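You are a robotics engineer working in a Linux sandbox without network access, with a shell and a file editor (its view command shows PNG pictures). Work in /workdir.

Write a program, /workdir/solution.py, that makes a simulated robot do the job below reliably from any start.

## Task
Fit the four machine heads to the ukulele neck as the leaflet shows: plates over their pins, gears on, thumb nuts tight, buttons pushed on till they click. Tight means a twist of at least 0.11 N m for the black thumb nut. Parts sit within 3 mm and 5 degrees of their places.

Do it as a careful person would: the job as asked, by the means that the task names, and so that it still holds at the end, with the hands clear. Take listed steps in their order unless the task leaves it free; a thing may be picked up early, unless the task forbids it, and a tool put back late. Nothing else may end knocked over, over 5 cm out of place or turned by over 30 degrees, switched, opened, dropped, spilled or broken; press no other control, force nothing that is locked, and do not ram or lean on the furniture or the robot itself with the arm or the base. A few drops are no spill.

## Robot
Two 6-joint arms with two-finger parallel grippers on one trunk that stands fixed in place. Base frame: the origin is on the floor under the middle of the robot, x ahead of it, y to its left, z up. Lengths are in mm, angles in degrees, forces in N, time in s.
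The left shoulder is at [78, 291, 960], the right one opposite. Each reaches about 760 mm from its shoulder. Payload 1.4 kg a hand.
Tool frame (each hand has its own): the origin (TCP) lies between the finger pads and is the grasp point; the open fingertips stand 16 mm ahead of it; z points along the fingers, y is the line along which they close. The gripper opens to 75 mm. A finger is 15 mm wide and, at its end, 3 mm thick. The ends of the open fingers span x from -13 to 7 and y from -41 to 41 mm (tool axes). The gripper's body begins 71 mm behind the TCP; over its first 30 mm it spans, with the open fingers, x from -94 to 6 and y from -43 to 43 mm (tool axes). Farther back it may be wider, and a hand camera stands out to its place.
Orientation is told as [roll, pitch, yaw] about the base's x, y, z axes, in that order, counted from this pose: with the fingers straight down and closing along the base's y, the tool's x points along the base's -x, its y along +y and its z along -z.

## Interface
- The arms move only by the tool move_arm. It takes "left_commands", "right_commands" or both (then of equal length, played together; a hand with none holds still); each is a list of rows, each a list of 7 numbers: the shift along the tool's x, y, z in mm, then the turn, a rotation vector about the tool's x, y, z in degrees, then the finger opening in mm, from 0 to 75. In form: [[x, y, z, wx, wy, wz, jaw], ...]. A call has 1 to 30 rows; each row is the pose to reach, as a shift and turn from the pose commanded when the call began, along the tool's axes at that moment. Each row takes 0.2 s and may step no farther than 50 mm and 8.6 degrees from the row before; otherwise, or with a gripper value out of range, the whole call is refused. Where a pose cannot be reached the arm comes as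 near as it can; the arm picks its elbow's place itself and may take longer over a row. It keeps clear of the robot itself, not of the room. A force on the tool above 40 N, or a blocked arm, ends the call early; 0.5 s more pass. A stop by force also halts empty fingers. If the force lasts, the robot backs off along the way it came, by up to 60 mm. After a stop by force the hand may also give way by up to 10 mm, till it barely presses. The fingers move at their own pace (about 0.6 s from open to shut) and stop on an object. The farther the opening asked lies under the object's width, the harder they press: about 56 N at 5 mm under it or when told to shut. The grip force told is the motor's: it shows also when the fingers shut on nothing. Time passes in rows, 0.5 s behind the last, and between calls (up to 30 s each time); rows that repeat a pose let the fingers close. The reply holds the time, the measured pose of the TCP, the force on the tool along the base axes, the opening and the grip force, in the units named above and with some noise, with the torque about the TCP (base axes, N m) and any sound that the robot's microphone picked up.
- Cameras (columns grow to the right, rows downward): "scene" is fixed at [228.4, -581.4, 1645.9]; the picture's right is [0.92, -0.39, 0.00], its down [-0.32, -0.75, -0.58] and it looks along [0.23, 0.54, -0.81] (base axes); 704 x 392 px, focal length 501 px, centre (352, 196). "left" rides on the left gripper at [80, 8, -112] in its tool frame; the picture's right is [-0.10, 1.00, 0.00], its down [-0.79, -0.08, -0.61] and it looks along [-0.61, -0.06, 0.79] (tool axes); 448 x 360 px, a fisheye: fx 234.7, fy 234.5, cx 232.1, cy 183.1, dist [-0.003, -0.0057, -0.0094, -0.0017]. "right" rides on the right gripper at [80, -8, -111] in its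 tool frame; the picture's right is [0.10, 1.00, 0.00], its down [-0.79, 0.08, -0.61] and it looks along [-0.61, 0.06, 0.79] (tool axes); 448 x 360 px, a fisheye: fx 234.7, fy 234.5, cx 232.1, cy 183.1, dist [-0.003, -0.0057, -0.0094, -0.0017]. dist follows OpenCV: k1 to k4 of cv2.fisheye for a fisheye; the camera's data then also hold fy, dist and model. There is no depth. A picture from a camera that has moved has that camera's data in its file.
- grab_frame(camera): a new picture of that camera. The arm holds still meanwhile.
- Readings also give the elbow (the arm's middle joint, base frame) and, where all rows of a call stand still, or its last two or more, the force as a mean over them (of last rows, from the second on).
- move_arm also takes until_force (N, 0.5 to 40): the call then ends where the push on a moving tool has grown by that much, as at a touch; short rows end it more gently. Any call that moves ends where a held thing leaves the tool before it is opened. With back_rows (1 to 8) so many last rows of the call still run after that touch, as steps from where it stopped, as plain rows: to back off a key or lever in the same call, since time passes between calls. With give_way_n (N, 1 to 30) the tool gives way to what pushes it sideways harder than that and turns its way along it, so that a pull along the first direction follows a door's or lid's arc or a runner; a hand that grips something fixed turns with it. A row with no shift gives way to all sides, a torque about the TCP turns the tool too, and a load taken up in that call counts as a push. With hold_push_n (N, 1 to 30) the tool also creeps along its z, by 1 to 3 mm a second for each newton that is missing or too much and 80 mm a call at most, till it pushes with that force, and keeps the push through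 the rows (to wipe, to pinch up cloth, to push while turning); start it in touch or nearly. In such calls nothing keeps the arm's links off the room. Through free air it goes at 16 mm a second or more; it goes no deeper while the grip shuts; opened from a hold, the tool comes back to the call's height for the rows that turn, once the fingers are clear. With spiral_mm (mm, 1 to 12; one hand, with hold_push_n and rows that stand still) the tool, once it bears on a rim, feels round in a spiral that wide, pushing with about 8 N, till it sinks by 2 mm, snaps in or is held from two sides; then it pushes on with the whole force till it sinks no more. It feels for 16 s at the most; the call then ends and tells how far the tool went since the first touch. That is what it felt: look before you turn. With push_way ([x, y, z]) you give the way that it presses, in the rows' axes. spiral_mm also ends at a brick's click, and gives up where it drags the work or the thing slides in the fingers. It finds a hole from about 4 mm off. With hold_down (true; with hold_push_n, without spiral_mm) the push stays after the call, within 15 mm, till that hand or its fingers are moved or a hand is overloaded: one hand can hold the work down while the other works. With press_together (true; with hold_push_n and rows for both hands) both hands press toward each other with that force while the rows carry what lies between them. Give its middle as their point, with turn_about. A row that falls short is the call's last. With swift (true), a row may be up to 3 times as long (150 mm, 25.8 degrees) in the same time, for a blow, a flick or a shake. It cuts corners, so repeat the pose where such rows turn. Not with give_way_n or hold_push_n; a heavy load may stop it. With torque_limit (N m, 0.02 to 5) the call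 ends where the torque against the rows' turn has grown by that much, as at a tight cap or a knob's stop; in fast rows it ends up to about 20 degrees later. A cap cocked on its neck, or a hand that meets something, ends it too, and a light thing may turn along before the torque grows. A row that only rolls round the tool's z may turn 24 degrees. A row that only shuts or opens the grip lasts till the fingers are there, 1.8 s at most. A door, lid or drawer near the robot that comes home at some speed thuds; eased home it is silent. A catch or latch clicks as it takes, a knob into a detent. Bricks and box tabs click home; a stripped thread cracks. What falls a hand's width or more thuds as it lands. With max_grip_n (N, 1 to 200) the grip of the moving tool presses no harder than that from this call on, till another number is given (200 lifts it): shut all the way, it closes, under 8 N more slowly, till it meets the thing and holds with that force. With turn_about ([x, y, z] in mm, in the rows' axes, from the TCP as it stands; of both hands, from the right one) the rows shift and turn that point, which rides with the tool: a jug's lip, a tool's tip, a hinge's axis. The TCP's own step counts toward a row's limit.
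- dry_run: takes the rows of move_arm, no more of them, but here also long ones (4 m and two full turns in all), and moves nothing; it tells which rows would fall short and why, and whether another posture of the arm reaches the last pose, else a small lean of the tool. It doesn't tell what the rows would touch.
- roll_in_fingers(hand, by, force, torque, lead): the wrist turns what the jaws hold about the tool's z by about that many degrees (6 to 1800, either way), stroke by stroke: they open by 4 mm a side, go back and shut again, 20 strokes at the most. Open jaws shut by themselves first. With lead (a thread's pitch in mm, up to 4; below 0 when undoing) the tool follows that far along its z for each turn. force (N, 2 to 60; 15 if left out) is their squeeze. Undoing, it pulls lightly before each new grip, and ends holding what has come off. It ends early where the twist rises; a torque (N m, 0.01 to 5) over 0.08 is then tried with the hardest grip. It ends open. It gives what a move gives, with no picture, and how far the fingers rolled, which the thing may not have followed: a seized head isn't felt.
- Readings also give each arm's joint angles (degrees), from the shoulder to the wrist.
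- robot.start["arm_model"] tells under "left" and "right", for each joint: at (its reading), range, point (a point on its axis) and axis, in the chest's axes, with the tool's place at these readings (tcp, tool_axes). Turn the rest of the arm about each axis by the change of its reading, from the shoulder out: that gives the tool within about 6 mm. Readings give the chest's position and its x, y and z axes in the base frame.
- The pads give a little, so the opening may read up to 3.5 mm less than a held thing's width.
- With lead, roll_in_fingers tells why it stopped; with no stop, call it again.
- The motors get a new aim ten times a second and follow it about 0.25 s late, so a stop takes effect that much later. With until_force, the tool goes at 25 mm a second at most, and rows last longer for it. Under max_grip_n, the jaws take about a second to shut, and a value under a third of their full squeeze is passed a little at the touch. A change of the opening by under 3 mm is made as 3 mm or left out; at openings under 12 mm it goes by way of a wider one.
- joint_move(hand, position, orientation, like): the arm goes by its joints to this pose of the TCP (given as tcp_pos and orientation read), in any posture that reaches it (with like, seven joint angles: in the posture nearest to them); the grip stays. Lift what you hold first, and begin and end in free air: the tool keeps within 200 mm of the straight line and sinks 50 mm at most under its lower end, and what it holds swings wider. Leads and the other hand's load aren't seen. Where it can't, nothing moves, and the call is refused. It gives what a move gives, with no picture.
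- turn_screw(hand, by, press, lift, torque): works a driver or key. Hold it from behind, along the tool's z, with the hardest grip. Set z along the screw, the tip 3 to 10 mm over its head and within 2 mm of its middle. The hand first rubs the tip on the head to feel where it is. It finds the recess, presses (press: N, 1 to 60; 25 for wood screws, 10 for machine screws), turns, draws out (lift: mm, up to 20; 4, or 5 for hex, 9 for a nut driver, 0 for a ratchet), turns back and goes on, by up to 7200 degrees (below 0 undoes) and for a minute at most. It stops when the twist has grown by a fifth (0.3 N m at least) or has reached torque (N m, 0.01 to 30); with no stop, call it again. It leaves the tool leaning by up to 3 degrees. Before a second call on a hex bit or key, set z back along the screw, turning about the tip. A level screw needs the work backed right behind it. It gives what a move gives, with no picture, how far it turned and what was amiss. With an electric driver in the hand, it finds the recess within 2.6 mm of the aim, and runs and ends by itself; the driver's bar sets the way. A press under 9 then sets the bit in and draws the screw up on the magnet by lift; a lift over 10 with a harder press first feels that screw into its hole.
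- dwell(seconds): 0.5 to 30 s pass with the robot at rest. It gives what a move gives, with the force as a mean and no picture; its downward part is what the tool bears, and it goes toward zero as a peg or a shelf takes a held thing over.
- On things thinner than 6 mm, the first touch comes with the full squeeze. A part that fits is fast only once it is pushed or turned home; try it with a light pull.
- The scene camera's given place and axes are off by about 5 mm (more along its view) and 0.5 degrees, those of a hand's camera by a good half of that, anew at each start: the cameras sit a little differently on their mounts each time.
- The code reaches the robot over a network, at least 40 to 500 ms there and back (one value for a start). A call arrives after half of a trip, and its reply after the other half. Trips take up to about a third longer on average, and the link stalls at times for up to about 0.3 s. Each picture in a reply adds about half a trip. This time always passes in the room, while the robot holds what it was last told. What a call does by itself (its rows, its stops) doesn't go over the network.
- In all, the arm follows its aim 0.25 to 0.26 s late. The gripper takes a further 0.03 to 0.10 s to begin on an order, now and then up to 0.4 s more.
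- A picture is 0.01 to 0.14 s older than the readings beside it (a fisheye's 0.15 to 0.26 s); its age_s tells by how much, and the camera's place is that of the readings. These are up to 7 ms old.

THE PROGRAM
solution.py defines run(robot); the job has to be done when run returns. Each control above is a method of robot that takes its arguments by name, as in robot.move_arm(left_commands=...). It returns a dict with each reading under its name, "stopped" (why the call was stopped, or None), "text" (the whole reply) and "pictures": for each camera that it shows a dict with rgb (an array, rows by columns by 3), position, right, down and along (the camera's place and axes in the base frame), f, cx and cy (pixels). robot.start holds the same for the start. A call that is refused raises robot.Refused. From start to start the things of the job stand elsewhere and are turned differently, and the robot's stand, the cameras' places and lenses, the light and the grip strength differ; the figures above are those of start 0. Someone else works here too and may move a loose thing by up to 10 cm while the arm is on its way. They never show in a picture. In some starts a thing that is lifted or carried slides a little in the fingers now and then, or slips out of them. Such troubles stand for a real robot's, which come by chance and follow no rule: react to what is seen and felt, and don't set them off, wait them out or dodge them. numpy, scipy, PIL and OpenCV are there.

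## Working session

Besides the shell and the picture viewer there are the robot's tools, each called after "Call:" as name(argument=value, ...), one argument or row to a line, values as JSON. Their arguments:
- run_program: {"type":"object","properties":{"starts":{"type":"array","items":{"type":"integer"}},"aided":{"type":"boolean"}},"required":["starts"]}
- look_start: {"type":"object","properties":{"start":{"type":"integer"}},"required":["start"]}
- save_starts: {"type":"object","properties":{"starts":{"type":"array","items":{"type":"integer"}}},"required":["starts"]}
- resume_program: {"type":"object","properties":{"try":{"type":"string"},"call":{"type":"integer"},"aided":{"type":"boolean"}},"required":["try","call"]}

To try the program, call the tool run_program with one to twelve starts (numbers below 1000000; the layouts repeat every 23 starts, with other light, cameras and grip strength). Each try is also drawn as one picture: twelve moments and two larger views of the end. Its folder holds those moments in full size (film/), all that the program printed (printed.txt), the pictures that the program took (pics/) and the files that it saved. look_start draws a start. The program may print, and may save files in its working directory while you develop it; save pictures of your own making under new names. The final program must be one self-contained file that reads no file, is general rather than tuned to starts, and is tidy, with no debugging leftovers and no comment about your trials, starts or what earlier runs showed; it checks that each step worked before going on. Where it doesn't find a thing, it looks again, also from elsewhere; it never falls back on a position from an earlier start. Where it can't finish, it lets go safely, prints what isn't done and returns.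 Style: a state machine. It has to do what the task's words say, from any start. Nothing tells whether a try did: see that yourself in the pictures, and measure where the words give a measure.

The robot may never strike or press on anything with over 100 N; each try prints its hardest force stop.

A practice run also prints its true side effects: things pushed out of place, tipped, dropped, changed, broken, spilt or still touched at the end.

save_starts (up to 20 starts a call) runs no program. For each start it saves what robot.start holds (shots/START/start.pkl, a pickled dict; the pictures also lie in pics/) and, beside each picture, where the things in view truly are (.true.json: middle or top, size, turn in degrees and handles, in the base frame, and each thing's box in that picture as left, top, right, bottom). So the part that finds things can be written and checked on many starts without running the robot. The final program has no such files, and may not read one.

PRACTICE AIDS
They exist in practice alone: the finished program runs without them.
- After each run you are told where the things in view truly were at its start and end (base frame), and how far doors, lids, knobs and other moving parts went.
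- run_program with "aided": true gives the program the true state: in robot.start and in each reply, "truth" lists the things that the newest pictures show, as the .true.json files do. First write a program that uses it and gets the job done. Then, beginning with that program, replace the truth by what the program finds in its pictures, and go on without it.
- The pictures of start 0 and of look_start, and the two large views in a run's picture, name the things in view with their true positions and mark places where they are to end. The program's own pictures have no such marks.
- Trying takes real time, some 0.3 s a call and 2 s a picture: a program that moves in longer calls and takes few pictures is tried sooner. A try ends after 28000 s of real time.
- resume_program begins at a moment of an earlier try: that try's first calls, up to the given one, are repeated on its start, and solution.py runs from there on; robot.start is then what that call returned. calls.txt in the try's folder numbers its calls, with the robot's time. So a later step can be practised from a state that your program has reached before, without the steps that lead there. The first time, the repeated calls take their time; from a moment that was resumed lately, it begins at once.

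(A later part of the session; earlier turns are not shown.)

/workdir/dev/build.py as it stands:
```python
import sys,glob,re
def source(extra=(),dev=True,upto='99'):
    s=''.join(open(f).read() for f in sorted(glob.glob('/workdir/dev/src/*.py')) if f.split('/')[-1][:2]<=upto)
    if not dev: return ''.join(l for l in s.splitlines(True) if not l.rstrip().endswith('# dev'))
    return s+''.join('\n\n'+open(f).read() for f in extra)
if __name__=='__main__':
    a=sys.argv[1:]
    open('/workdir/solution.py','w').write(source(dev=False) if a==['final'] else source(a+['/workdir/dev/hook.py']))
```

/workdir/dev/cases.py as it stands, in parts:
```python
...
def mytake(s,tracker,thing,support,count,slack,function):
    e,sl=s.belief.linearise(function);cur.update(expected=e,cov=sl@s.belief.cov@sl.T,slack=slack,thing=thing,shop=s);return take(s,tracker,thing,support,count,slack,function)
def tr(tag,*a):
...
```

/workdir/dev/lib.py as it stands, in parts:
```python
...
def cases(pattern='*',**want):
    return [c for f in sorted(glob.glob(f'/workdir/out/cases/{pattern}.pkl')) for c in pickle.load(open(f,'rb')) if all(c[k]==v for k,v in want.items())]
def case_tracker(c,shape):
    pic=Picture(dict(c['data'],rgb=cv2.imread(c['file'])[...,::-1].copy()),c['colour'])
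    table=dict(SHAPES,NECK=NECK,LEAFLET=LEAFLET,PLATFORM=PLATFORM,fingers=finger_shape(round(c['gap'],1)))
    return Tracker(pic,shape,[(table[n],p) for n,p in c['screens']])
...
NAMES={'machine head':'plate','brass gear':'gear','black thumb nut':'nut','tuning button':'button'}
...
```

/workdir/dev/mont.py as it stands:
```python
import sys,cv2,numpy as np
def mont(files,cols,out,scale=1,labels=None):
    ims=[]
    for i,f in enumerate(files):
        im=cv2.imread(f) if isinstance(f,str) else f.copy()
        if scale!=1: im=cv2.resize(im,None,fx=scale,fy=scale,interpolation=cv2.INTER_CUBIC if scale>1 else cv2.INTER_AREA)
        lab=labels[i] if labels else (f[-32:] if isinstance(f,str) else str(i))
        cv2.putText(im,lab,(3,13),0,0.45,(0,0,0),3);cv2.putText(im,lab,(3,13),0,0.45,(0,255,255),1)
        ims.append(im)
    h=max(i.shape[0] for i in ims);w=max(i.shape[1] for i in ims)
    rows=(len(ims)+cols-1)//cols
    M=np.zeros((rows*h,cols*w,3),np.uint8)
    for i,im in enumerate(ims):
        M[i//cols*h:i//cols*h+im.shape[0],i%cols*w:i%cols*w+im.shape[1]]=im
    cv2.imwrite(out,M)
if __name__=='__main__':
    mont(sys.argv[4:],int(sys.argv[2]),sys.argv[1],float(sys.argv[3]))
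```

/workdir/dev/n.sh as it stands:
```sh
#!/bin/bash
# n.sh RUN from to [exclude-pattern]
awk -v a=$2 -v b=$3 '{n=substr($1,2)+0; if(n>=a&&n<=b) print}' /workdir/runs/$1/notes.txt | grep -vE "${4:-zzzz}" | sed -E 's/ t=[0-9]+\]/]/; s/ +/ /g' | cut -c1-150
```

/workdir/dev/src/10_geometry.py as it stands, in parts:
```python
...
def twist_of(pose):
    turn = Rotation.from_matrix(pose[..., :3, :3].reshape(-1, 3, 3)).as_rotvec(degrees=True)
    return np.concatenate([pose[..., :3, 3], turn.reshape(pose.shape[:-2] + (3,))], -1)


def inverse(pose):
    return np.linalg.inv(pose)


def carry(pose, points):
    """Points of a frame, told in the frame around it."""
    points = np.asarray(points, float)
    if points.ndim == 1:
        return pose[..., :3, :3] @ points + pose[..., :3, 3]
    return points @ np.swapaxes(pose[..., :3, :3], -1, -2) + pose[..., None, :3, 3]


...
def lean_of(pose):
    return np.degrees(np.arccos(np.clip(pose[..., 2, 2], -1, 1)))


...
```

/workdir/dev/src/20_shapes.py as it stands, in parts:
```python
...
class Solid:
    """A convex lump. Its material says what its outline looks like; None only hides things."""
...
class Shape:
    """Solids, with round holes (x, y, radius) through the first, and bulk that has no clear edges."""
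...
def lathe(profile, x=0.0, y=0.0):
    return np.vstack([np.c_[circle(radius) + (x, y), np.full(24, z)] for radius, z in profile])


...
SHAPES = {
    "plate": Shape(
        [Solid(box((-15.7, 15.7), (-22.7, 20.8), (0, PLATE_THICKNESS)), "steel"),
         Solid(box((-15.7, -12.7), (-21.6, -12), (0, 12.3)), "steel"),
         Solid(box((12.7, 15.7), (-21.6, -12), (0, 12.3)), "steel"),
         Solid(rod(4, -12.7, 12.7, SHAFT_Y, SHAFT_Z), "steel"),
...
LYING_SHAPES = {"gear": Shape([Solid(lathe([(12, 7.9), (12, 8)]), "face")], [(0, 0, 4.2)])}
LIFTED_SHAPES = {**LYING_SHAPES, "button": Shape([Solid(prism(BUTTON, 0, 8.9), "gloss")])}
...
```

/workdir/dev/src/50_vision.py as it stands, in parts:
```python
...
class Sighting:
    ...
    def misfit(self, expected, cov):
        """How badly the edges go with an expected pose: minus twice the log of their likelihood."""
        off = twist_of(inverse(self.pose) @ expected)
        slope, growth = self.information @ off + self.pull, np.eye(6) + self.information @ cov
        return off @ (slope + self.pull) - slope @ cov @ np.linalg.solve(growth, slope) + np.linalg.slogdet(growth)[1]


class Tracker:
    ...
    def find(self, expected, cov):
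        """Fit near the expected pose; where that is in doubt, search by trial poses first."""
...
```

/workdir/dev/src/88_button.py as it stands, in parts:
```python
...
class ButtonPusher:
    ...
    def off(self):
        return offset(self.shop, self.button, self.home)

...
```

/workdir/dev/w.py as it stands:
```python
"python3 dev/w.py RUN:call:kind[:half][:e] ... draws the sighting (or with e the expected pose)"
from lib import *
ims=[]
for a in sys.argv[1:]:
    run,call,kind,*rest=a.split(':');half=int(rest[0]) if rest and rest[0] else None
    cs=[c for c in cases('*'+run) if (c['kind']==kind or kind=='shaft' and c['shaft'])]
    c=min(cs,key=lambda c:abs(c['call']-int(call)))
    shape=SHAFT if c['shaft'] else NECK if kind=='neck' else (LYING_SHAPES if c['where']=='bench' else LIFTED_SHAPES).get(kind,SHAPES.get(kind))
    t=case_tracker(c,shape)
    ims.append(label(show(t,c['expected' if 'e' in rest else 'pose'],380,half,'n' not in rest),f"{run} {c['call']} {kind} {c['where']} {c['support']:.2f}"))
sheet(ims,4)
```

```bash
cd /workdir && cat dev/src/82_slide.py; python3 dev/pics.py 028_start33 70 70 76 82 88 94 2>&1 | tail -2; cat dev/pics.py
```

```text
# --------------------------------------------------------------- sliding parts out of corners

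@dataclass
class Slide:
    """An arm's pose with a fingertip on a part's top, that point of the tool, and the way to go."""
    arm: Arm
    hand: np.ndarray
    toe: np.ndarray
    shift: np.ndarray
    cost: float


def pokes(arm, place):
    """The shut hand in all manner of attitudes with its lowest corner at a place, and those corners."""
    options = grid(np.arange(-50, 71, 5), span(45, 11), span(110, 22))
    hands = spin(2, bearing(place - arm.linkage.foot)) @ spin(1, 180 - options[:, 0]) @ spin(0, options[:, 1]) @ spin(2, options[:, 2])
    toes = SHUT_TOES[carry(hands, SHUT_TOES)[..., 2].argmin(1)]
    return frame(place) @ hands @ frame(-toes), toes


def free_shifts(shop, part):
    """Shifts along the bench by which a part meets nothing and ends on bare wood."""
    angles, lengths = np.radians(HEADINGS), np.arange(10, 201, 10)
    shifts = np.c_[np.cos(angles), np.sin(angles), 0 * angles][:, None] * lengths[:, None]
    rim = carry(part.pose, part.shape.corners)[::1 + len(part.shape.corners) // 40]
    points = np.concatenate([np.zeros((len(angles), 1, 3)), shifts], 1)[:, :, None] + rim
    local = carry(inverse(shop.neck.pose), points)
    room = np.minimum(shop.distances(points), box_distance(local[..., :2], (-30, -400), (30, 90)))
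    for other in shop.parts:
        if other is not part and other.parent is shop.bench and other.trust > 0.4:
            local = carry(inverse(other.pose), points)[..., :2]
            room = np.minimum(room, box_distance(local, other.shape.corners.min(0)[:2], other.shape.corners.max(0)[:2]))
    room = room.min(-1)
    free = np.cumprod(room[:, 1:] > np.minimum(room[:, :1] - 1, 5), axis=1) > 0
    free &= shop.heights.at(shop.heights.spread(shop.heights.bare), part.middle + shifts) > part.shape.radius
    return shifts[free & np.isin(lengths, (30, 50, 70, 100, 130, 160, 200))]


def plan_slide(shop, part):
    """The best way to slide a part, with a fingertip on its top, to where a hand can take it."""
    shifts, best = free_shifts(shop, part), Slide(None, None, None, None, np.inf)
    if not len(shifts):
        return best
    after = np.linalg.norm(shifts, axis=1) / 25 + np.max(
        [grasp_costs(shop, part, frame(shifts * share) @ part.pose, finished=True).min((0, 2, 3)) for share in (0.8, 1)], axis=0)
    for arm in shop.arms:
        hands, toes = pokes(arm, carry(part.pose, KINDS[part.kind].top))
        first = awkwardness(shop, arm, [hands, raised(hands, 20)], 0, part) + (180 - lean_of(hands)) / 15
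        kept = np.argsort(first)[:min(np.isfinite(first).sum(), 60)]
        for number in np.argsort(after)[:30]:
            if len(kept) and first.min() + after[number] < best.cost:
                ways = [frame(shifts[number] * share) @ hands[kept] for share in np.linspace(0, 1, 6)]
                cost = awkwardness(shop, arm, ways + [raised(ways[-1], 20)], 0, part) + first[kept] + after[number]
                if cost.min() < best.cost:
                    best = Slide(arm, hands[kept[cost.argmin()]], toes[kept[cost.argmin()]], shifts[number], cost.min())
    return best


def drag(shop, part, plan, shift):
    """Put the fingertip on the part and draw it along. A nut is pressed behind its middle, so that it doesn't tip."""
    arm = plan.arm
    place = carry(part.pose, KINDS[part.kind].top) - 4 * (part.kind == "nut") * unit(shift)
    hand = frame(place - carry(plan.hand, plan.toe)) @ plan.hand
    arm.glide(raised(hand, 4))
    arm.glide(hand, plan.toe, 3 * DOWN)
    note("poke", carry(inverse(part.pose) @ arm.pose, plan.toe), arm.force)  # dev
    shares = np.linspace(0, 1, int(np.linalg.norm(shift) / 5) + 2)
    q = arm.model.joints_for(frame(np.outer(shares, shift)) @ hand)
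    arm.play([row + arm.strain(row, plan.toe, 3.5 * DOWN + 1.2 * unit(shift)) for row in q])
    moved = (carry(arm.pose, plan.toe) - place) * (1, 1, 0)
    note("slid", moved, shift, arm.force)  # dev
    lay(shop, part, frame(moved) @ part.pose, 2)
    arm.move([arm.model.q])
    arm.lift(22)


def slide(shop, part, plan):
    """Slide a part in strides, looking after each whether it has come along."""
    goal, stride = part.middle + plan.shift, 25 if part.kind == "nut" else 70
    for _ in range(int(np.linalg.norm(plan.shift) / stride) + 3):
        left = (goal - part.middle) * (1, 1, 0)
        if np.linalg.norm(left) < 10:
            return
        drag(shop, part, plan, unit(left) * min(np.linalg.norm(left), stride))
        view = shop.look(plan.arm)
        if not shop.measure(view, part, slack=slack_of(part, 3 * ON_BENCH)) and shop.shows(view, part):
            raise Missing(f"the {KINDS[part.kind].name} has not come along")


def wanted_room(shop, button, homes):
    """How far the leaflet should go back for a hand to bring the buttons to their homes; 42 mm at most."""
    local, costs = shop.leaflet.local, []
    for distance in (0, 20, 32, 42):
        shop.leaflet.local = local @ flat(distance, 0)
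        cost = grasp_costs(shop, button, homes, KINDS["button"].entry).min((0, 2, 3)).max()
        costs.append((min(cost, 60) + 6 * (distance > 0) + distance / 10, distance))
    shop.leaflet.local = local
    return min(costs)[1]


def push_leaflet(shop, arm, distance):
    """Push the leaflet back a little with the shut fingers on its middle."""
    leaflet = shop.leaflet
    place, way = carry(leaflet.pose @ spin(1, 30), (0, 0, 100)), leaflet.pose[:3, 0]
    hand = hand_pose(place, bearing(way), 38)
    before = frame(-20 * way - 15 * DOWN) @ hand
    shop.park(shop.other(arm))
    shop.travel(arm, before, 0)
    shop.look(arm)
    for depth in range(-10, distance + 25, 5):
        arm.glide(frame(depth * way) @ hand)
        moved = (carry(arm.pose, TIP) - place) @ way
        note("LEAF", depth, moved, arm.force)  # dev
        if moved > distance - 4 or np.linalg.norm(arm.force) > 9:
            break
    leaflet.put(shop.bench, leaflet.seen_from(shop.bench) @ flat(max(moved, 0), 0), [3, 3, 0, 0, 0, 1.5])
    arm.glide(before, step=8)
    shop.measure(shop.look(arm), leaflet, 0.4)
    note("LEAFLET", twist_of(leaflet.seen_from(shop.neck)))  # dev
"python3 dev/pics.py RUN half call ... -> crops round the fingertips"
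from lib import *
d=glob.glob(f'/workdir/runs/{sys.argv[1]}*')[0];h=int(sys.argv[2]);start,log=pickle.load(open(d+'/log.pkl','rb'))
files=sorted((f for f in glob.glob(d+'/pics/*.png') if '/000_' not in f),key=lambda f:int(f.split('/')[-1].split('_')[0]))
calls=[n for n,l in enumerate(log,1) if l[0]=='grab_frame'];ims=[]
for a in sys.argv[3:]:
    k=min(range(len(calls)),key=lambda i:abs(calls[i]-int(a)));im=cv2.imread(files[k])[...,::-1]
    ims.append(label(overlay(im,np.array([[232,168.]]),300 if h<150 else 375,False,h),str(calls[k])))
sheet(ims,5 if h<150 else 4)
```

```bash
cd /workdir && cp -r dev/src bak/src_028post && cat > dev/times.py <<'E'
import re,sys,glob,collections
for d in sorted(glob.glob(f'/workdir/runs/{sys.argv[1]}*')):
    T=collections.Counter();N=collections.Counter();C=collections.Counter();last=None
    for l in open(d+'/notes.txt'):
        m=re.match(r'\[(\d+) t=(\d+)\] STATE (\w+)',l)
        if m:
            if last: T[last[2]]+=int(m[2])-last[1];N[last[2]]+=1;C[last[2]]+=int(m[1])-last[0]
            last=int(m[1]),int(m[2]),m[3]
    print(d.split('/')[-1],last[:2],' '.join(f'{k}:{v}s/{N[k]}x/{C[k]}c' for k,v in T.most_common() if v>15))
E
python3 dev/times.py 028; grep -h -B3 -A0 "slipped out" runs/028*/notes.txt | cut -c1-140
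```

```text
028_start25 (1044, 2878) tighten:1083s/5x/380c pick:457s/31x/184c approach:291s/35x/72c push_on:217s/4x/66c bring:204s/17x/95c survey:157s/1x/55c release:118s/24x/48c restage:112s/6x/35c put_on:112s/13x/32c slide_out:76s/2x/24c find_again:21s/1x/8c
028_start29 (837, 2365) tighten:796s/4x/273c pick:320s/24x/136c approach:278s/27x/81c survey:229s/1x/67c bring:202s/18x/90c push_on:134s/4x/40c put_on:120s/12x/33c release:82s/16x/32c find_again:80s/4x/28c restage:58s/4x/18c slide_out:25s/1x/8c put_back:22s/1x/7c
028_start30 (903, 2686) tighten:872s/4x/253c pick:375s/25x/150c approach:262s/33x/82c push_on:232s/4x/69c bring:226s/20x/105c survey:164s/1x/57c put_on:127s/12x/34c put_back:102s/5x/32c find_again:97s/4x/33c release:80s/16x/32c restage:65s/4x/20c make_room:60s/1x/11c slide_out:24s/1x/8c
028_start33 (1131, 3226) tighten:885s/4x/282c push_on:622s/7x/190c pick:411s/29x/174c approach:297s/35x/91c bring:232s/22x/115c find_again:153s/7x/51c survey:144s/1x/54c slide_out:115s/2x/31c put_on:104s/12x/29c release:89s/18x/36c put_back:89s/5x/30c restage:71s/5x/23c
```

```bash
cd /workdir && cat > dev/t4.py <<'E'
from lib import *
TOP=Shape([Solid(lathe([(8.9, 9.9), (8.9, 10)]), "black")])
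for run in ('start25','start29','start30','start33'):
  out=[]
  for c in cases('028_'+run,kind='nut',where='neck'):
    r=[]
    for sh in (SHAPES['nut'],TOP):
        t=case_tracker(c,sh);g=t.find(c['expected'],c['cov']+np.diag([0,0,4,0,0,0]))
        p=(inverse(c['neck'])@c['camera']@g.pose)[:3,3];r+=[g.support,p[2]-10]
    w=(c['camera']@c['pose'])[:3,3]
    t=min([t for t in c['truth'] if 'nut' in t['name']],key=lambda t:np.linalg.norm(np.array(t['centre'])-w),default=None)
    out.append([c['call'],*r,t['centre'][2]-806 if t else -9])
  out=np.array(out);ok=out[:,5]>-5
  print(run,len(out),'support',np.percentile(out[:,1],[5,25,50]),np.percentile(out[:,3],[5,25,50]))
  for k in (2,4):
    e=(out[:,k]-out[:,5])[ok];print('   err',np.percentile(e,[0,5,25,50,75,95,100]))
E
python3 dev/t4.py
```

```text
start25 35 support [0.23 0.45 0.59] [0.41 0.62 0.7 ]
   err [-4.65 -1.95 -1.32 -0.73  0.13  1.12  2.37]
   err [-5.57 -3.46 -1.23 -0.83  0.14  3.02  3.81]
start29 25 support [0.34 0.51 0.64] [0.75 0.8  0.85]
   err [-2.1  -1.9  -1.11 -0.93 -0.16  0.72  1.06]
   err [-2.11 -1.68 -0.64 -0.3  -0.09  1.17  1.57]
start30 27 support [0.67 0.74 0.87] [0.51 0.61 0.66]
   err [-1.43 -1.23 -0.58 -0.4   0.22  0.78  1.1 ]
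   err [-8.27 -8.05 -0.93 -0.57  0.03  0.47  0.56]
start33 27 support [0.72 0.78 0.87] [0.56 0.62 0.66]
   err [-3.27 -1.24 -0.78 -0.17  0.26  0.84  1.19]
   err [-8.97 -7.18 -0.95 -0.45  0.04  0.71  0.96]
```

```bash
cd /workdir && sed -i 's/^TOP=.*/TOP=Shape([Solid(lathe([(9.1, 4), (9.1, 10)]), "black"),Solid(lathe([(9.0, 0), (9.0, 4)]), None)])/' dev/t4.py && python3 dev/t4.py; grep -h -B4 "slipped\|has gone" runs/028_start30/notes.txt | cut -c1-140 | head -40; grep -c . runs/028*/printed.txt; grep -h "slipped" runs/028*/printed.txt
```

```text
start25 35 support [0.23 0.45 0.59] [0.35 0.62 0.82]
   err [-4.65 -1.95 -1.32 -0.73  0.13  1.12  2.37]
   err [-4.96 -2.12 -1.56 -0.81  0.14  2.69  4.42]
start29 25 support [0.34 0.51 0.64] [0.65 0.75 0.86]
   err [-2.1  -1.9  -1.11 -0.93 -0.16  0.72  1.06]
   err [-2.43 -2.15 -1.29 -0.97 -0.47  0.79  1.22]
start30 27 support [0.67 0.74 0.87] [0.83 0.89 0.96]
   err [-1.43 -1.23 -0.58 -0.4   0.22  0.78  1.1 ]
   err [-1.83 -1.39 -0.96 -0.64 -0.18  0.44  0.52]
start33 27 support [0.72 0.78 0.87] [0.82 0.91 0.96]
   err [-3.27 -1.24 -0.78 -0.17  0.26  0.84  1.19]
   err [-2.11 -1.55 -1.03 -0.53  0.03  0.63  0.85]
runs/028_start25/printed.txt:14
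runs/028_start29/printed.txt:7
runs/028_start30/printed.txt:12
runs/028_start33/printed.txt:12
```

```bash
cd /workdir && cat > dev/nuts.py <<'E'
import re,sys,glob
for d in sorted(glob.glob(f'/workdir/runs/{sys.argv[1]}*')):
    print(d.split('/')[-1]);row=[]
    for l in open(d+'/notes.txt'):
        v=[x.split() for x in re.findall(r'\[([-\d. e]+)\]',l.split(']',1)[1])] if ']' in l else []
        if '] ARC' in l:
            if row: print('  ',' '.join(row))
            row=[' '.join(l.split()[3:5]),str(abs(int(v[0][0])-int(v[0][1])))+':']
        elif '] STROKE' in l: row.append(str(round(100*float(v[-1][2] if len(v[-1])==3 else -1))))
        elif '] HEIGHT' in l: row.append(f'h{float(v[0][2]):.1f}' if 'True' in l else 'h?')
        elif '] TIGHTEN' in l: row.append('T'+str(round(100*float(v[0][2]))))
    print('  ',' '.join(row))
E
python3 dev/nuts.py 028; grep -h "" runs/028*/printed.txt | cut -c1-100 | sort | uniq -c | sort -rn | head -30
```

```text
028_start25
   right 0.0 180: h4.4 h5.0 3 6 4 6 1 h3.6 0 2 4 5 2 h1.3 3 3 10 8 12 h0.7 T4 T12 T24 T21 T17 T13 T11 T9 T6 T4 T-1 T3 T8 T27 T25 T30 T34
   right 0.0 168: h5.3 h5.6 3 6 4 4 -2 h3.3 5 8 5 3 5 h0.9 1 4 7 8 7 h-1.0 T-8 T4 T14 T9 T20 T23 T22 T24 T23 T30 T26
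   right 0.0 180: h6.1 h5.2 3 3 1 0 4 h? 6 1 3 5 5 h? 4 8 7 5 4 h? 5 0 4 5 2 h? 10 9 8
   right 0.0 180: h-1.2 h-0.8 7 7 7 8 3 h-0.9 T4 T19 T7 T7 T2 T-6 T0 T10 T14 T28 T20 T24 T30 T32
   right 0.0 180: h4.9 h5.2 2 3 5 4 1 h? 3 2 4 3 1 h2.4 3 5 12 h? 10 12 h? 12 h-0.8 T5 T10 T14 T17 T29 T36
028_start29
   right 0.0 180: h4.6 h5.7 7 5 1 0 2 h3.5 5 3 1 4 2 h0.5 1 7 18 h-0.6 T9 T15 T19 T21 T25 T38 T32
   right -5.0 180: h6.4 h5.7 6 4 3 5 1 h? 4 6 4 3 4 h2.3 0 3 12 h? 16 h-0.9 T3 T13 T22 T20 T36 T27
   right 5.0 168: h4.4 h5.3 5 2 3 -1 -4 h2.4 1 0 5 1 4 h0.1 2 2 8 2 14 h-1.0 T-2 T-2 T-4 T9 T11 T14 T17 T23 T23 T26 T32
   right 0.0 180: h5.9 h5.7 1 2 4 3 0 h4.3 2 4 -2 5 2 h2.9 4 12 h0.1 T5 T8 T12 T20 T25 T27 T29
028_start30
   left 5.0 168: h5.3 h5.0 3 3 2 4 0 h3.4 2 6 4 2 3 h1.1 3 4 3 11 h-0.7 T0 T22 T15 T15 T12 T8 T-1 T-1 T10 T22 T16 T30 T29
   right 10.0 168: h6.1 h6.1 1 3 6 4 3 h4.0 5 2 4 1 2 h1.7 4 3 10 14 h0.6 T-3 T4 T-2 T1 T11 T12 T16 T21 T24 T27 T23 T35 T35
   left 20.0 144: h5.6 h5.6 6 5 2 3 2 h3.9 3 3 3 4 4 h1.8 2 3 4 4 6 h-0.3 8 6 13 h-0.8 T5 T13 T24 T15 T32 T24 T30 T24 T18 T9 T6 T-1 T-1 T9 T23 T33 T33
   right 20.0 108: h6.1 h6.8 6 6 7 6 5 h5.4 5 4 3 4 5 h4.1 4 4 -1 3 5 h2.1 6 3 5 5 2 h0.4 8 8 11 h0.4 T10 T22 T16 T18 T20 T35 T40
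028_start33
   left 5.0 168: h5.5 h5.1 5 5 5 3 1 h3.4 0 3 4 2 4 h1.0 3 2 6 1 10 h-0.7 T-2 T-2 T-1 T15 T13 T14 T19 T15 T23 T29 T31
   right 10.0 180: h3.5 h6.3 2 3 3 2 3 h3.6 5 6 2 5 -1 h1.0 -2 2 9 12 h0.1 T1 T12 T14 T19 T29 T25 T31 T41
   left 20.0 132: h5.8 h6.4 3 -1 2 7 2 h4.3 7 6 5 0 4 h2.5 3 5 4 2 1 h0.3 5 12 h-0.3 T8 T10 T11 T17 T18 T17 T27 T39
   right 25.0 108: h6.0 h6.8 3 5 -2 4 6 h5.5 4 -1 3 5 4 h4.3 2 6 4 2 4 h2.5 4 -2 5 2 6 h1.0 13 h0.6 T-6 T-2 T-1 T-2 T8 T10 T13 T10 T16 T18 T27 T22 T38 T30
     11 check: the tuning button sits amiss
      7 bring: the part has shifted too far in the fingers
      4 push_on: the button's socket does not find the shaft
      4 approach: no hand can take the tuning button
      2 pick: the brass gear has gone
      2 cpu 119
      2 All four machine heads are fitted.
      1 tighten: the thumb nut does not run down
      1 slide_out: the thumb nut has not come along
      1 restage: the right arm ended early: stopped in row 13 (right hand): the held thing left the tool; th
      1 restage: the left arm ended early: stopped in row 22 (left hand): the held thing left the tool; the 
      1 pick: the fingers did not close on the brass gear
      1 cpu 138
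      1 cpu 111
      1 check: the thumb nut sits amiss
      1 check: the brass gear sits amiss
      1 bring: the right arm ended early: stopped in row 4 (right hand): the held thing left the tool; the c
      1 bring: the left arm ended early: stopped in row 1 (left hand): the held thing left the tool; the com
      1 Not done: tuning button 4
      1 Not done: tuning button 1
```

```bash
cd /workdir && cat > dev/t5.py <<'E'
from lib import *
for c in cases('028*'):
    if c['slack'] is None or not c['shifted']: continue
    k=c['kind'];shape=(LYING_SHAPES if c['where']=='bench' else LIFTED_SHAPES).get(k,SHAPES.get(k))
    t=case_tracker(c,shape);e,cov=c['expected'],c['cov'];wide=cov+np.diag(np.square(c['slack']))
    a=t.find(e,cov);b=t.find(e,wide);off=twist_of(inverse(e)@b.pose)
    if c['where']=='bench' and b.support>a.support+0.2: continue
    w=c['camera']@b.pose;m=carry(w,SHAPES[k].middle)
    tr=min([t for t in c['truth'] if NAMES.get(t['name'])==k],key=lambda t:np.linalg.norm(np.array(t['centre'])-m),default=None)
    print(c['run'][-2:],c['call'],k,c['where'],f"{a.support:.2f} {b.support:.2f} snug {a.snugness:.2f} {b.snugness:.2f} n{b.count} dm{b.misfit(e,cov)-b.misfit(e,wide):.0f}",off.round(1),'lean exp %.0f fit %.0f true'%(lean_of(c['camera']@e),lean_of(w)),tr and tr['tilt'])
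E
python3 dev/t5.py
```

```text
25 91 gear hand 0.35 0.50 snug 0.20 0.27 n52 dm38 [  1.6  -0.3   2.8   1.3 -20.1  -0. ] lean exp 0 fit 20 true 73
25 147 plate hand 0.62 0.86 snug 0.34 0.64 n121 dm99 [ 1.8 -0.8 -3.2 -8.9 -0.5 -0.3] lean exp 0 fit 9 true 90
25 155 plate bench 0.71 0.82 snug 0.45 0.44 n143 dm9 [-0.2 -0.5  0.1 -0.2  0.   2.2] lean exp 0 fit 0 true 90
25 241 gear neck 0.36 0.81 snug 0.18 0.52 n53 dm21 [-1.1  0.2  4.5 -3.7 -0.  -0. ] lean exp 0 fit 4 true 2
25 242 gear neck 0.40 0.74 snug 0.23 0.50 n54 dm18 [-1.8  0.3  5.  -3.1  0.5 -0. ] lean exp 0 fit 3 true 2
25 293 gear neck 0.63 0.82 snug 0.33 0.40 n38 dm-10 [ 1.   0.1 -1.9  0.9 -0.1  0. ] lean exp 0 fit 1 true 0
25 413 nut hand 0.20 0.89 snug 0.03 0.56 n18 dm266 [ 1.8  0.3  1.8 -1.4 29.7 -0.1] lean exp 0 fit 30 true 0
25 416 nut hand 0.00 0.82 snug 0.00 0.74 n17 dm211 [-1.5 -0.1 -4.2 -0.4 -0.3 -0. ] lean exp 1 fit 1 true 0
25 494 nut neck 0.81 0.95 snug 0.54 0.73 n42 dm33 [ 2.  -1.5 -0.8  2.7  9.7 -0. ] lean exp 0 fit 10 true 12
25 497 nut neck 0.88 0.85 snug 0.46 0.70 n40 dm29 [ 0.3 -1.2 -3.5  5.   0.9 -0. ] lean exp 0 fit 5 true 12
25 621 nut neck 0.23 0.50 snug 0.19 0.31 n44 dm50 [-3.   1.9 -1.4 -1.6 -1.  -0. ] lean exp 0 fit 2 true 0
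25 623 nut neck 0.27 0.75 snug 0.15 0.45 n40 dm81 [-0.  -0.2 -7.2 -0.8  1.1  0. ] lean exp 0 fit 1 true 0
25 800 button neck 0.88 1.00 snug 0.60 0.86 n60 dm40 [-2.7  2.1  1.   0.   6.2 -3.8] lean exp 0 fit 6 true 90
25 801 button neck 0.88 1.00 snug 0.60 0.84 n60 dm40 [-2.7  2.1  1.  -0.3  6.1 -3.2] lean exp 0 fit 6 true 90
25 811 button neck 0.85 1.00 snug 0.61 0.84 n60 dm39 [-2.7  2.2  0.6 -0.4  5.3 -4.1] lean exp 0 fit 5 true 90
25 812 button neck 0.83 0.98 snug 0.61 0.83 n60 dm42 [-2.6  2.2  0.6 -0.3  5.4 -4.4] lean exp 0 fit 5 true 90
25 822 button neck 0.85 1.00 snug 0.62 0.84 n60 dm34 [-2.5  2.3  0.7 -0.3  5.  -4.1] lean exp 0 fit 5 true 90
25 823 button neck 0.88 1.00 snug 0.63 0.80 n60 dm34 [-2.3  2.3  0.6  1.5  5.1 -2.9] lean exp 0 fit 5 true 90
25 833 button neck 0.92 1.00 snug 0.57 0.86 n60 dm43 [-2.7  2.4  0.5  0.2  5.  -5.2] lean exp 0 fit 5 true 90
25 834 button neck 0.85 1.00 snug 0.61 0.85 n60 dm45 [-2.6  2.5  0.5  1.5  5.2 -3.2] lean exp 0 fit 5 true 90
25 844 button neck 0.85 1.00 snug 0.63 0.79 n60 dm35 [-2.5  2.5  0.5  0.6  4.6 -3.6] lean exp 0 fit 5 true 90
25 845 button neck 0.83 1.00 snug 0.61 0.80 n60 dm37 [-2.4  2.5  0.4  1.   4.7 -3. ] lean exp 0 fit 5 true 90
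25 855 button neck 0.88 1.00 snug 0.60 0.85 n60 dm37 [-2.5  2.5  0.7 -0.   5.1 -4.1] lean exp 0 fit 5 true 90
25 856 button neck 0.86 1.00 snug 0.61 0.88 n60 dm42 [-2.5  2.4  0.7 -0.4  5.4 -4. ] lean exp 0 fit 5 true 90
25 866 button neck 0.83 0.97 snug 0.64 0.78 n61 dm20 [-2.8  2.3  0.6 -0.2  3.4 -2.6] lean exp 0 fit 3 true 90
25 867 button neck 0.90 1.00 snug 0.64 0.81 n61 dm30 [-2.8  2.3  0.7 -0.7  3.7 -4.4] lean exp 0 fit 4 true 90
25 877 button neck 0.82 1.00 snug 0.61 0.77 n61 dm34 [-2.9  2.5  0.5  0.6  4.2 -3.1] lean exp 0 fit 4 true 90
25 878 button neck 0.85 0.98 snug 0.64 0.82 n61 dm46 [-3.   2.5  0.7 -0.4  4.5 -5.1] lean exp 0 fit 5 true 90
29 161 plate hand 0.70 0.84 snug 0.39 0.55 n121 dm83 [ 2.5 -0.5 -4.3 -7.5  1.5  1.1] lean exp 1 fit 8 true 90
29 207 gear neck 0.69 0.88 snug 0.41 0.55 n49 dm4 [-0.4  0.2  3.  -3.1 -0.9 -0. ] lean exp 0 fit 3 true 2
29 258 gear neck 0.69 0.82 snug 0.36 0.47 n44 dm-3 [-0.6  0.6  1.  -2.8 -1.1  0. ] lean exp 0 fit 3 true 0
29 298 gear bench 0.08 0.25 snug 0.04 0.19 n44 dm31 [ 3.  -1.2  0.   0.   0.   0. ] lean exp 0 fit 0 true 0
29 523 nut hand 0.29 0.64 snug 0.21 0.60 n22 dm102 [  4.2   0.4  -0.5  -0.6 -17.7  -0.2] lean exp 0 fit 18 true 1
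29 527 nut hand 0.86 1.00 snug 0.42 0.97 n23 dm19 [-2.7 -0.3  0.6  1.3  4.9 -0.1] lean exp 0 fit 5 true 17
30 156 plate hand 0.55 0.60 snug 0.36 0.42 n108 dm11 [ 1.2  0.1  1.3  3.8  4.4 -0.5] lean exp 0 fit 5 true 90
30 172 plate hand 0.63 0.69 snug 0.35 0.47 n102 dm22 [-0.5  0.8 -0.3  2.9  6.4  0.9] lean exp 0 fit 7 true 91
30 175 plate hand 0.75 0.91 snug 0.48 0.68 n103 dm48 [ 0.7 -0.3  0.3 -1.2 -7.4 -1.1] lean exp 0 fit 8 true 97
30 188 plate hand 0.55 0.54 snug 0.34 0.30 n110 dm8 [ 0.7 -0.3  0.8  0.1  4.8  3.4] lean exp 0 fit 5 true 90
30 190 plate hand 0.68 0.74 snug 0.43 0.55 n110 dm20 [ 0.4  0.2 -0.6  0.3 -4.4 -2.6] lean exp 0 fit 5 true 95
30 228 plate hand 0.63 0.80 snug 0.51 0.55 n104 dm-9 [-0.   0.1  0.7 -1.4 -1.2 -2. ] lean exp 0 fit 2 true 90
30 232 plate hand 0.72 0.70 snug 0.47 0.44 n108 dm82 [-2.8  0.9 -2.3  4.6  6.4  1.9] lean exp 0 fit 7 true 89
30 236 plate hand 0.85 0.89 snug 0.44 0.65 n102 dm28 [ 1.3 -0.5  1.3 -2.9 -5.5 -0.2] lean exp 1 fit 7 true 95
30 251 plate hand 0.66 0.74 snug 0.44 0.44 n111 dm38 [-0.7  0.4  0.1 -0.2  8.1  1.5] lean exp 0 fit 8 true 90
30 255 plate hand 0.69 0.88 snug 0.45 0.58 n103 dm51 [ 0.9 -0.4  0.3  0.6 -8.6 -2.6] lean exp 0 fit 9 true 98
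30 269 plate hand 0.23 0.45 snug 0.14 0.29 n105 dm89 [-0.3  0.6  2.5 11.3  0.7  0.4] lean exp 1 fit 12 true 90
30 273 plate hand 0.49 0.50 snug 0.27 0.30 n113 dm59 [ 0.6 -1.3 -0.2 -0.4 -1.   5. ] lean exp 0 fit 1 true 90
30 275 plate hand 0.46 0.63 snug 0.25 0.44 n104 dm73 [-1.2  1.5  0.3  2.7  3.  -6.2] lean exp 1 fit 4 true 89
30 729 button neck 0.98 0.98 snug 0.58 0.81 n61 dm11 [-2.1  0.2  2.  -0.5  6.5 -0.6] lean exp 0 fit 7 true 90
30 730 button neck 0.98 1.00 snug 0.60 0.77 n61 dm12 [-2.   0.   2.  -2.2  5.7 -3.4] lean exp 0 fit 6 true 90
33 148 plate hand 0.76 0.92 snug 0.38 0.60 n118 dm98 [-0.2 -1.  -2.7 -9.1  1.1 -0.2] lean exp 0 fit 9 true 90
33 212 plate hand 0.57 0.61 snug 0.33 0.38 n102 dm52 [-0.8  0.7  0.3  2.5 10.   2.9] lean exp 0 fit 10 true 89
33 215 plate hand 0.76 0.94 snug 0.46 0.69 n98 dm53 [-1.2  0.9 -2.8 -0.9 -8.4 -2.2] lean exp 0 fit 8 true 99
33 228 plate hand 0.52 0.61 snug 0.32 0.39 n109 dm13 [ 0.5  0.2  0.7  3.5  5.4 -0.4] lean exp 0 fit 6 true 90
33 231 plate hand 0.79 0.90 snug 0.48 0.63 n97 dm23 [-1.4  0.8 -2.6 -1.9 -5.3  0.3] lean exp 0 fit 6 true 96
33 286 plate hand 0.66 0.67 snug 0.46 0.47 n110 dm31 [-0.7 -0.2 -0.4  4.2 -1.3  1.5] lean exp 0 fit 4 true 91
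33 336 gear neck 0.74 0.95 snug 0.41 0.63 n41 dm-7 [ 1.3 -0.4 -0.2 -1.1 -1.6  0. ] lean exp 0 fit 2 true 0
33 487 nut neck 0.84 0.98 snug 0.57 0.61 n43 dm-8 [ 2.6 -0.  -2.9  1.7  3.  -0. ] lean exp 0 fit 3 true 0
33 772 button neck 1.00 1.00 snug 0.58 0.81 n61 dm13 [-2.3  0.3  1.6  0.8  6.5  0.1] lean exp 0 fit 6 true 90
33 773 button neck 1.00 1.00 snug 0.58 0.84 n61 dm12 [-2.3  0.3  1.6  0.5  6.4 -0.3] lean exp 0 fit 6 true 90
33 808 button neck 1.00 1.00 snug 0.64 0.88 n59 dm8 [-1.4 -0.2  1.2 -0.2  6.7 -1.2] lean exp 0 fit 7 true 90
33 809 button neck 1.00 1.00 snug 0.62 0.85 n59 dm9 [-1.3 -0.1  1.1 -0.2  6.9 -1.4] lean exp 0 fit 7 true 90
```

```bash
cd /workdir && python3 dev/w.py start25:241:gear:50:e start25:241:gear:50 start29:207:gear:50:e start29:207:gear:50 start25:413:nut:50:e start25:413:nut:50 start29:523:nut:50:e start29:523:nut:50 start25:800:button:60:e start25:800:button:60 start30:729:button:60:e start25:623:nut:50; dev/n.sh 028_start25 232 252 | cut -c1-130; python3 - <<'E'
import sys;sys.path.insert(0,'dev')
from lib import *
for r,n in (('25',241),('29',207)):
    c=[c for c in cases('028_start'+r,kind='gear') if c['call']==n][0]
    print([(t['centre'],t['tilt']) for t in c['truth'] if 'gear' in t['name'] and t['centre'][2]>780])
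E
```

```text
[233] see neck ok sup 0.80 n 173 sur 0.8 [-0.83 -0.04 -0.08 -0.03 0.13 0.01]
[233] see gear ok sup 0.62 n 50 sur 1.0 [-0.54 -0.08 -0.15 0.18 -0.27 0.01]
[233] line up True [-0.28 0.24 11.51 0.12 -0.3 0.1 ] [0.51 0.35 0.56 0.77 0.76 0.25]
[235] see neck ok sup 0.82 n 166 sur 1.1 [-0.63 0. -0.11 -0.05 0.08 0.02]
[235] see gear ok sup 0.66 n 50 sur 1.4 [-0.05 0.21 0.05 -0.35 -0.16 -0.02]
[235] line up True [ 0.73 -0.14 0.33 -0.35 -0.26 0.02] [0.48 0.3 0.52 0.71 0.71 0.24]
[235] STATE put_on
[236] lower 11 0 [ 0.03 0.08 10.89 0.06 -0.12 0.19] [-1.1 -0.6 -0.4]
[237] lower 4.6 0 [ 0.78 -0.05 5.15 0.15 -0.23 0.01] [ 0.6 1.3 -0.9]
[238] lower 0 3 [ 1.09 0.65 0.9 0.15 -0.17 -0.09] [-1.2 0.2 2.2]
[238] STATE release
[240] STATE check
[241] see neck ok sup 0.87 n 161 sur 1.8 [ 0.73 -0.85 0.64 -0.04 -0.1 -0.12]
[241] see gear* ok sup 0.81 n 53 sur 1.3 [-1.08 0.17 4.5 -3.75 -0.04 -0.01]
[241] AFTER gear [-0.48 0.16 3.7 -3.75 0.33 0. ]
[242] see neck ok sup 0.90 n 161 sur 0.8 [-0.14 -0.16 0.23 -0.01 0.03 0.03]
[242] see gear* ok sup 0.74 n 54 sur 1.5 [-1.75 0.31 4.95 -3.11 0.55 -0.03]
[242] AFTER gear [-0.96 0.3 3.9 -3.06 1.13 0. ]
[242] STATE approach
[242] PLAN gear 1 [ 411.54 -140.37 803.99] right 345.0 5.0 True 4.79 2.41 [ 412.39 -140.93 796.1 ] 42.03
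[244] STATE pick
[246] see neck ok sup 0.74 n 180 sur 1.3 [-1. 0.74 -0.1 0.04 0.12 0.15]
[246] see gear ok sup 0.67 n 57 sur 1.7 [-1.17 0.03 0.71 -0.54 0.24 -0.04]
[247] pick off [-1.39 1.01 -2.6 -0.29 -0.25 -0.04]
[248] gap 5.0 53.0
[248] TROUBLE the fingers did not close on the brass gear
[248] STATE recover
[250] STATE choose
[250] STATE check
[251] see neck ok sup 0.76 n 188 sur 0.9 [-0.39 0.34 0.18 0.01 0.03 0.11]
[251] see gear ok sup 0.75 n 48 sur 1.1 [ 0.37 0.1 0.23 -0.03 0.11 0.01]
[251] AFTER gear [ 0.3 0.09 0.12 -0.02 0.14 -0. ]
[251] STATE choose
[251] STATE approach
[251] PLAN gear 2 [399.2 3.55 748.22] right 105.0 0.0 True 5.64 2.8 [461.84 -75.37 796.08] -167.97
[([422.0, -56.0, 797.0], 0), ([422.0, -124.0, 800.0], 2)]
[([422.0, -56.0, 799.0], 2)]
```

View /workdir/out/m.png

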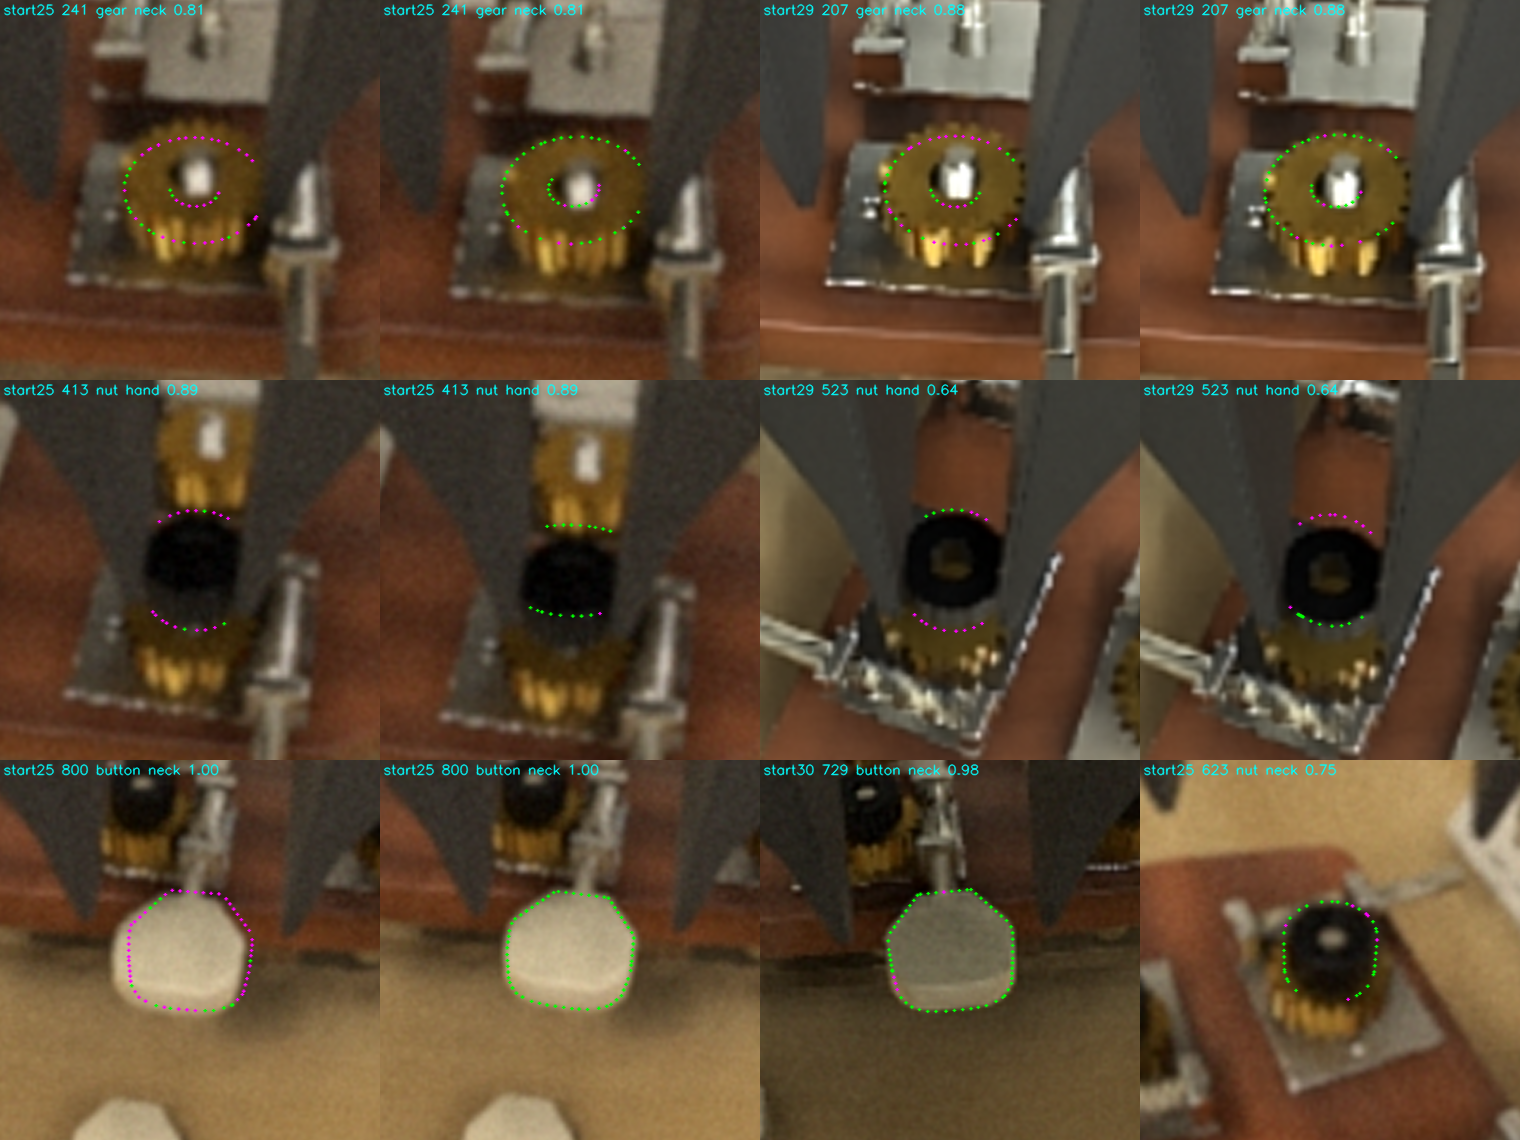

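```bash
cd /workdir && cat > dev/endtruth.py <<'E'
"end poses of fitted parts from the aided log, in the frame that the gears span"
from lib import *
for d in sorted(glob.glob(f'/workdir/runs/{sys.argv[1]}*')):
    start,log=pickle.load(open(d+'/log.pkl','rb'));seen={}
    for n,l in enumerate(log):
        for t in l[2].get('truth',[]) if l[0]=='grab_frame' else []:
            k=NAMES.get(t['name'])
            if k and 785<t['centre'][2]<815:
                seen={a:b for a,b in seen.items() if a[0]!=k or np.linalg.norm(np.subtract(a[1][:2],t['centre'][:2]))>20}
                seen[k,tuple(t['centre'])]=t
    print(d.split('/')[-1])
    for k in ('plate','button'):
        print('  ',k,[(t['centre'],t['yaw'],t['tilt']) for a,t in sorted(seen.items()) if a[0]==k])
E
python3 dev/endtruth.py 028 | sed 's/\.0//g'; dev/n.sh 028_start25 778 803 "see neck" | cut -c1-130
```

```text
028_start25
   plate [([409, -57, 796], -94, 90), ([410, -125, 796], -93, 90), ([480, -123, 796], 87, 90), ([480, -55, 796], 89, 90)]
   button [([377, -139, 797], -93, 90), ([377, -70, 797], -94, 90), ([512, -40, 797], 89, 90), ([513, -109, 797], 87, 90)]
028_start29
   plate [([410, -125, 796], -90, 90), ([410, -57, 796], -91, 90), ([480, -123, 796], 87, 90), ([480, -55, 796], 88, 90)]
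   button [([378, -141, 797], -90, 90), ([378, -73, 797], -91, 90), ([513, -109, 797], 87, 90), ([513, -41, 797], 88, 90)]
028_start30
   plate [([460, -26, 796], -89, 90), ([461, 42, 796], -89, 90), ([529, -22, 796], 93, 90), ([529, 46, 796], 93, 90)]
   button [([429, -42, 797], -89, 90), ([429, 26, 797], -89, 90), ([560, 63, 797], 93, 90), ([578, -9, 788], 91, 91)]
028_start33
   plate [([460, -25, 796], -92, 90), ([460, 42, 796], -90, 90), ([529, -22, 796], 93, 90), ([529, 46, 796], 93, 90)]
   button [([428, -40, 797], -92, 90), ([428, 27, 797], -90, 90), ([560, -5, 797], 93, 90), ([560, 63, 797], 93, 90)]
[779] see button ok sup 1.00 n 46 sur 1.0 [-1.43 2.42 0.28 0.04 0.02 -2.71]
[779] confirm button 1.0 0.78 [-0.04 0. 0. 0. 0. 0.69]
[779] STATE pick
[781] see button ok sup 1.00 n 51 sur 0.8 [-0.31 0.4 0.31 0.05 0.01 0.41]
[782] touch 0.38
[783] pick off [-0.09 0.55 -1.04 -0.21 -0.09 0.07]
[784] gap 25.9 52.3
[785] STATE bring
[787] see button ok sup 0.93 n 44 sur 1.7 [ 0.31 0.24 0.15 -0.22 1. -1.3 ]
[787] line up True [ 0.38 -0.49 12.38 -0.13 1.03 -1.39] [0.57 0.33 0.54 0.75 0.77 1.05]
[789] see button ok sup 0.95 n 44 sur 1.3 [ 0.27 0.21 0.17 -0.19 0.74 -0.79]
[789] line up True [ 0.55 -0.78 0.04 0.06 -0.14 0.37] [0.55 0.33 0.51 0.75 0.76 1.03]
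[789] STATE push_on
[790] see button ok sup 1.00 n 44 sur 1.3 [ 0.33 0.22 0.21 -0.22 0.7 -0.79]
[790] see plate NO sup 0.90 n 10 sur 1.4 [ 0.01 0.2 -0.01 -0. -0. -2.69]
[790] SHAFT [-23. 34. 0. 0. -0. 0.] [-14.23 -0.79 -0.01 0.01 -0.14 0.36]
[792] askew 7 -5.3 5.03 [-0.7 0.1 1.9]
[793] OFFER 0 [-3.01 1.04 -0.47 0.48 -1.19 -0.12] [-0.8 -0.3 -1.7]
[795] captive [2. 0.84]
[796] BUTTON -2 2 [-1.91 -0.16 -0.21 0.03 0.04 -0.08] [-2.7 -0.5 -0.6]
[797] PUSH 13 [-0.59 -0.52 -0.69 -0.09 -0.29 -0.29] snap None
[797] STATE release
[799] STATE check
[800] see button* ok sup 1.00 n 60 sur 2.2 [-2.71 2.13 1. 0.01 6.2 -3.78]
[800] AFTER button [-1.99 2.18 0.12 0.07 6.29 -3.72]
[801] see button* ok sup 1.00 n 60 sur 2.2 [-2.74 2.08 0.99 -0.32 6.11 -3.2 ]
[801] AFTER button [-2.04 2.14 0.11 -0.25 6.21 -3.14]
[801] STATE approach
[801] PLAN button 0 [369.73 -86.39 800.95] right 0.0 10.0 True 4.79 2.49 [371.17 -88.62 796.41] -2.96
[802] STATE pick
```

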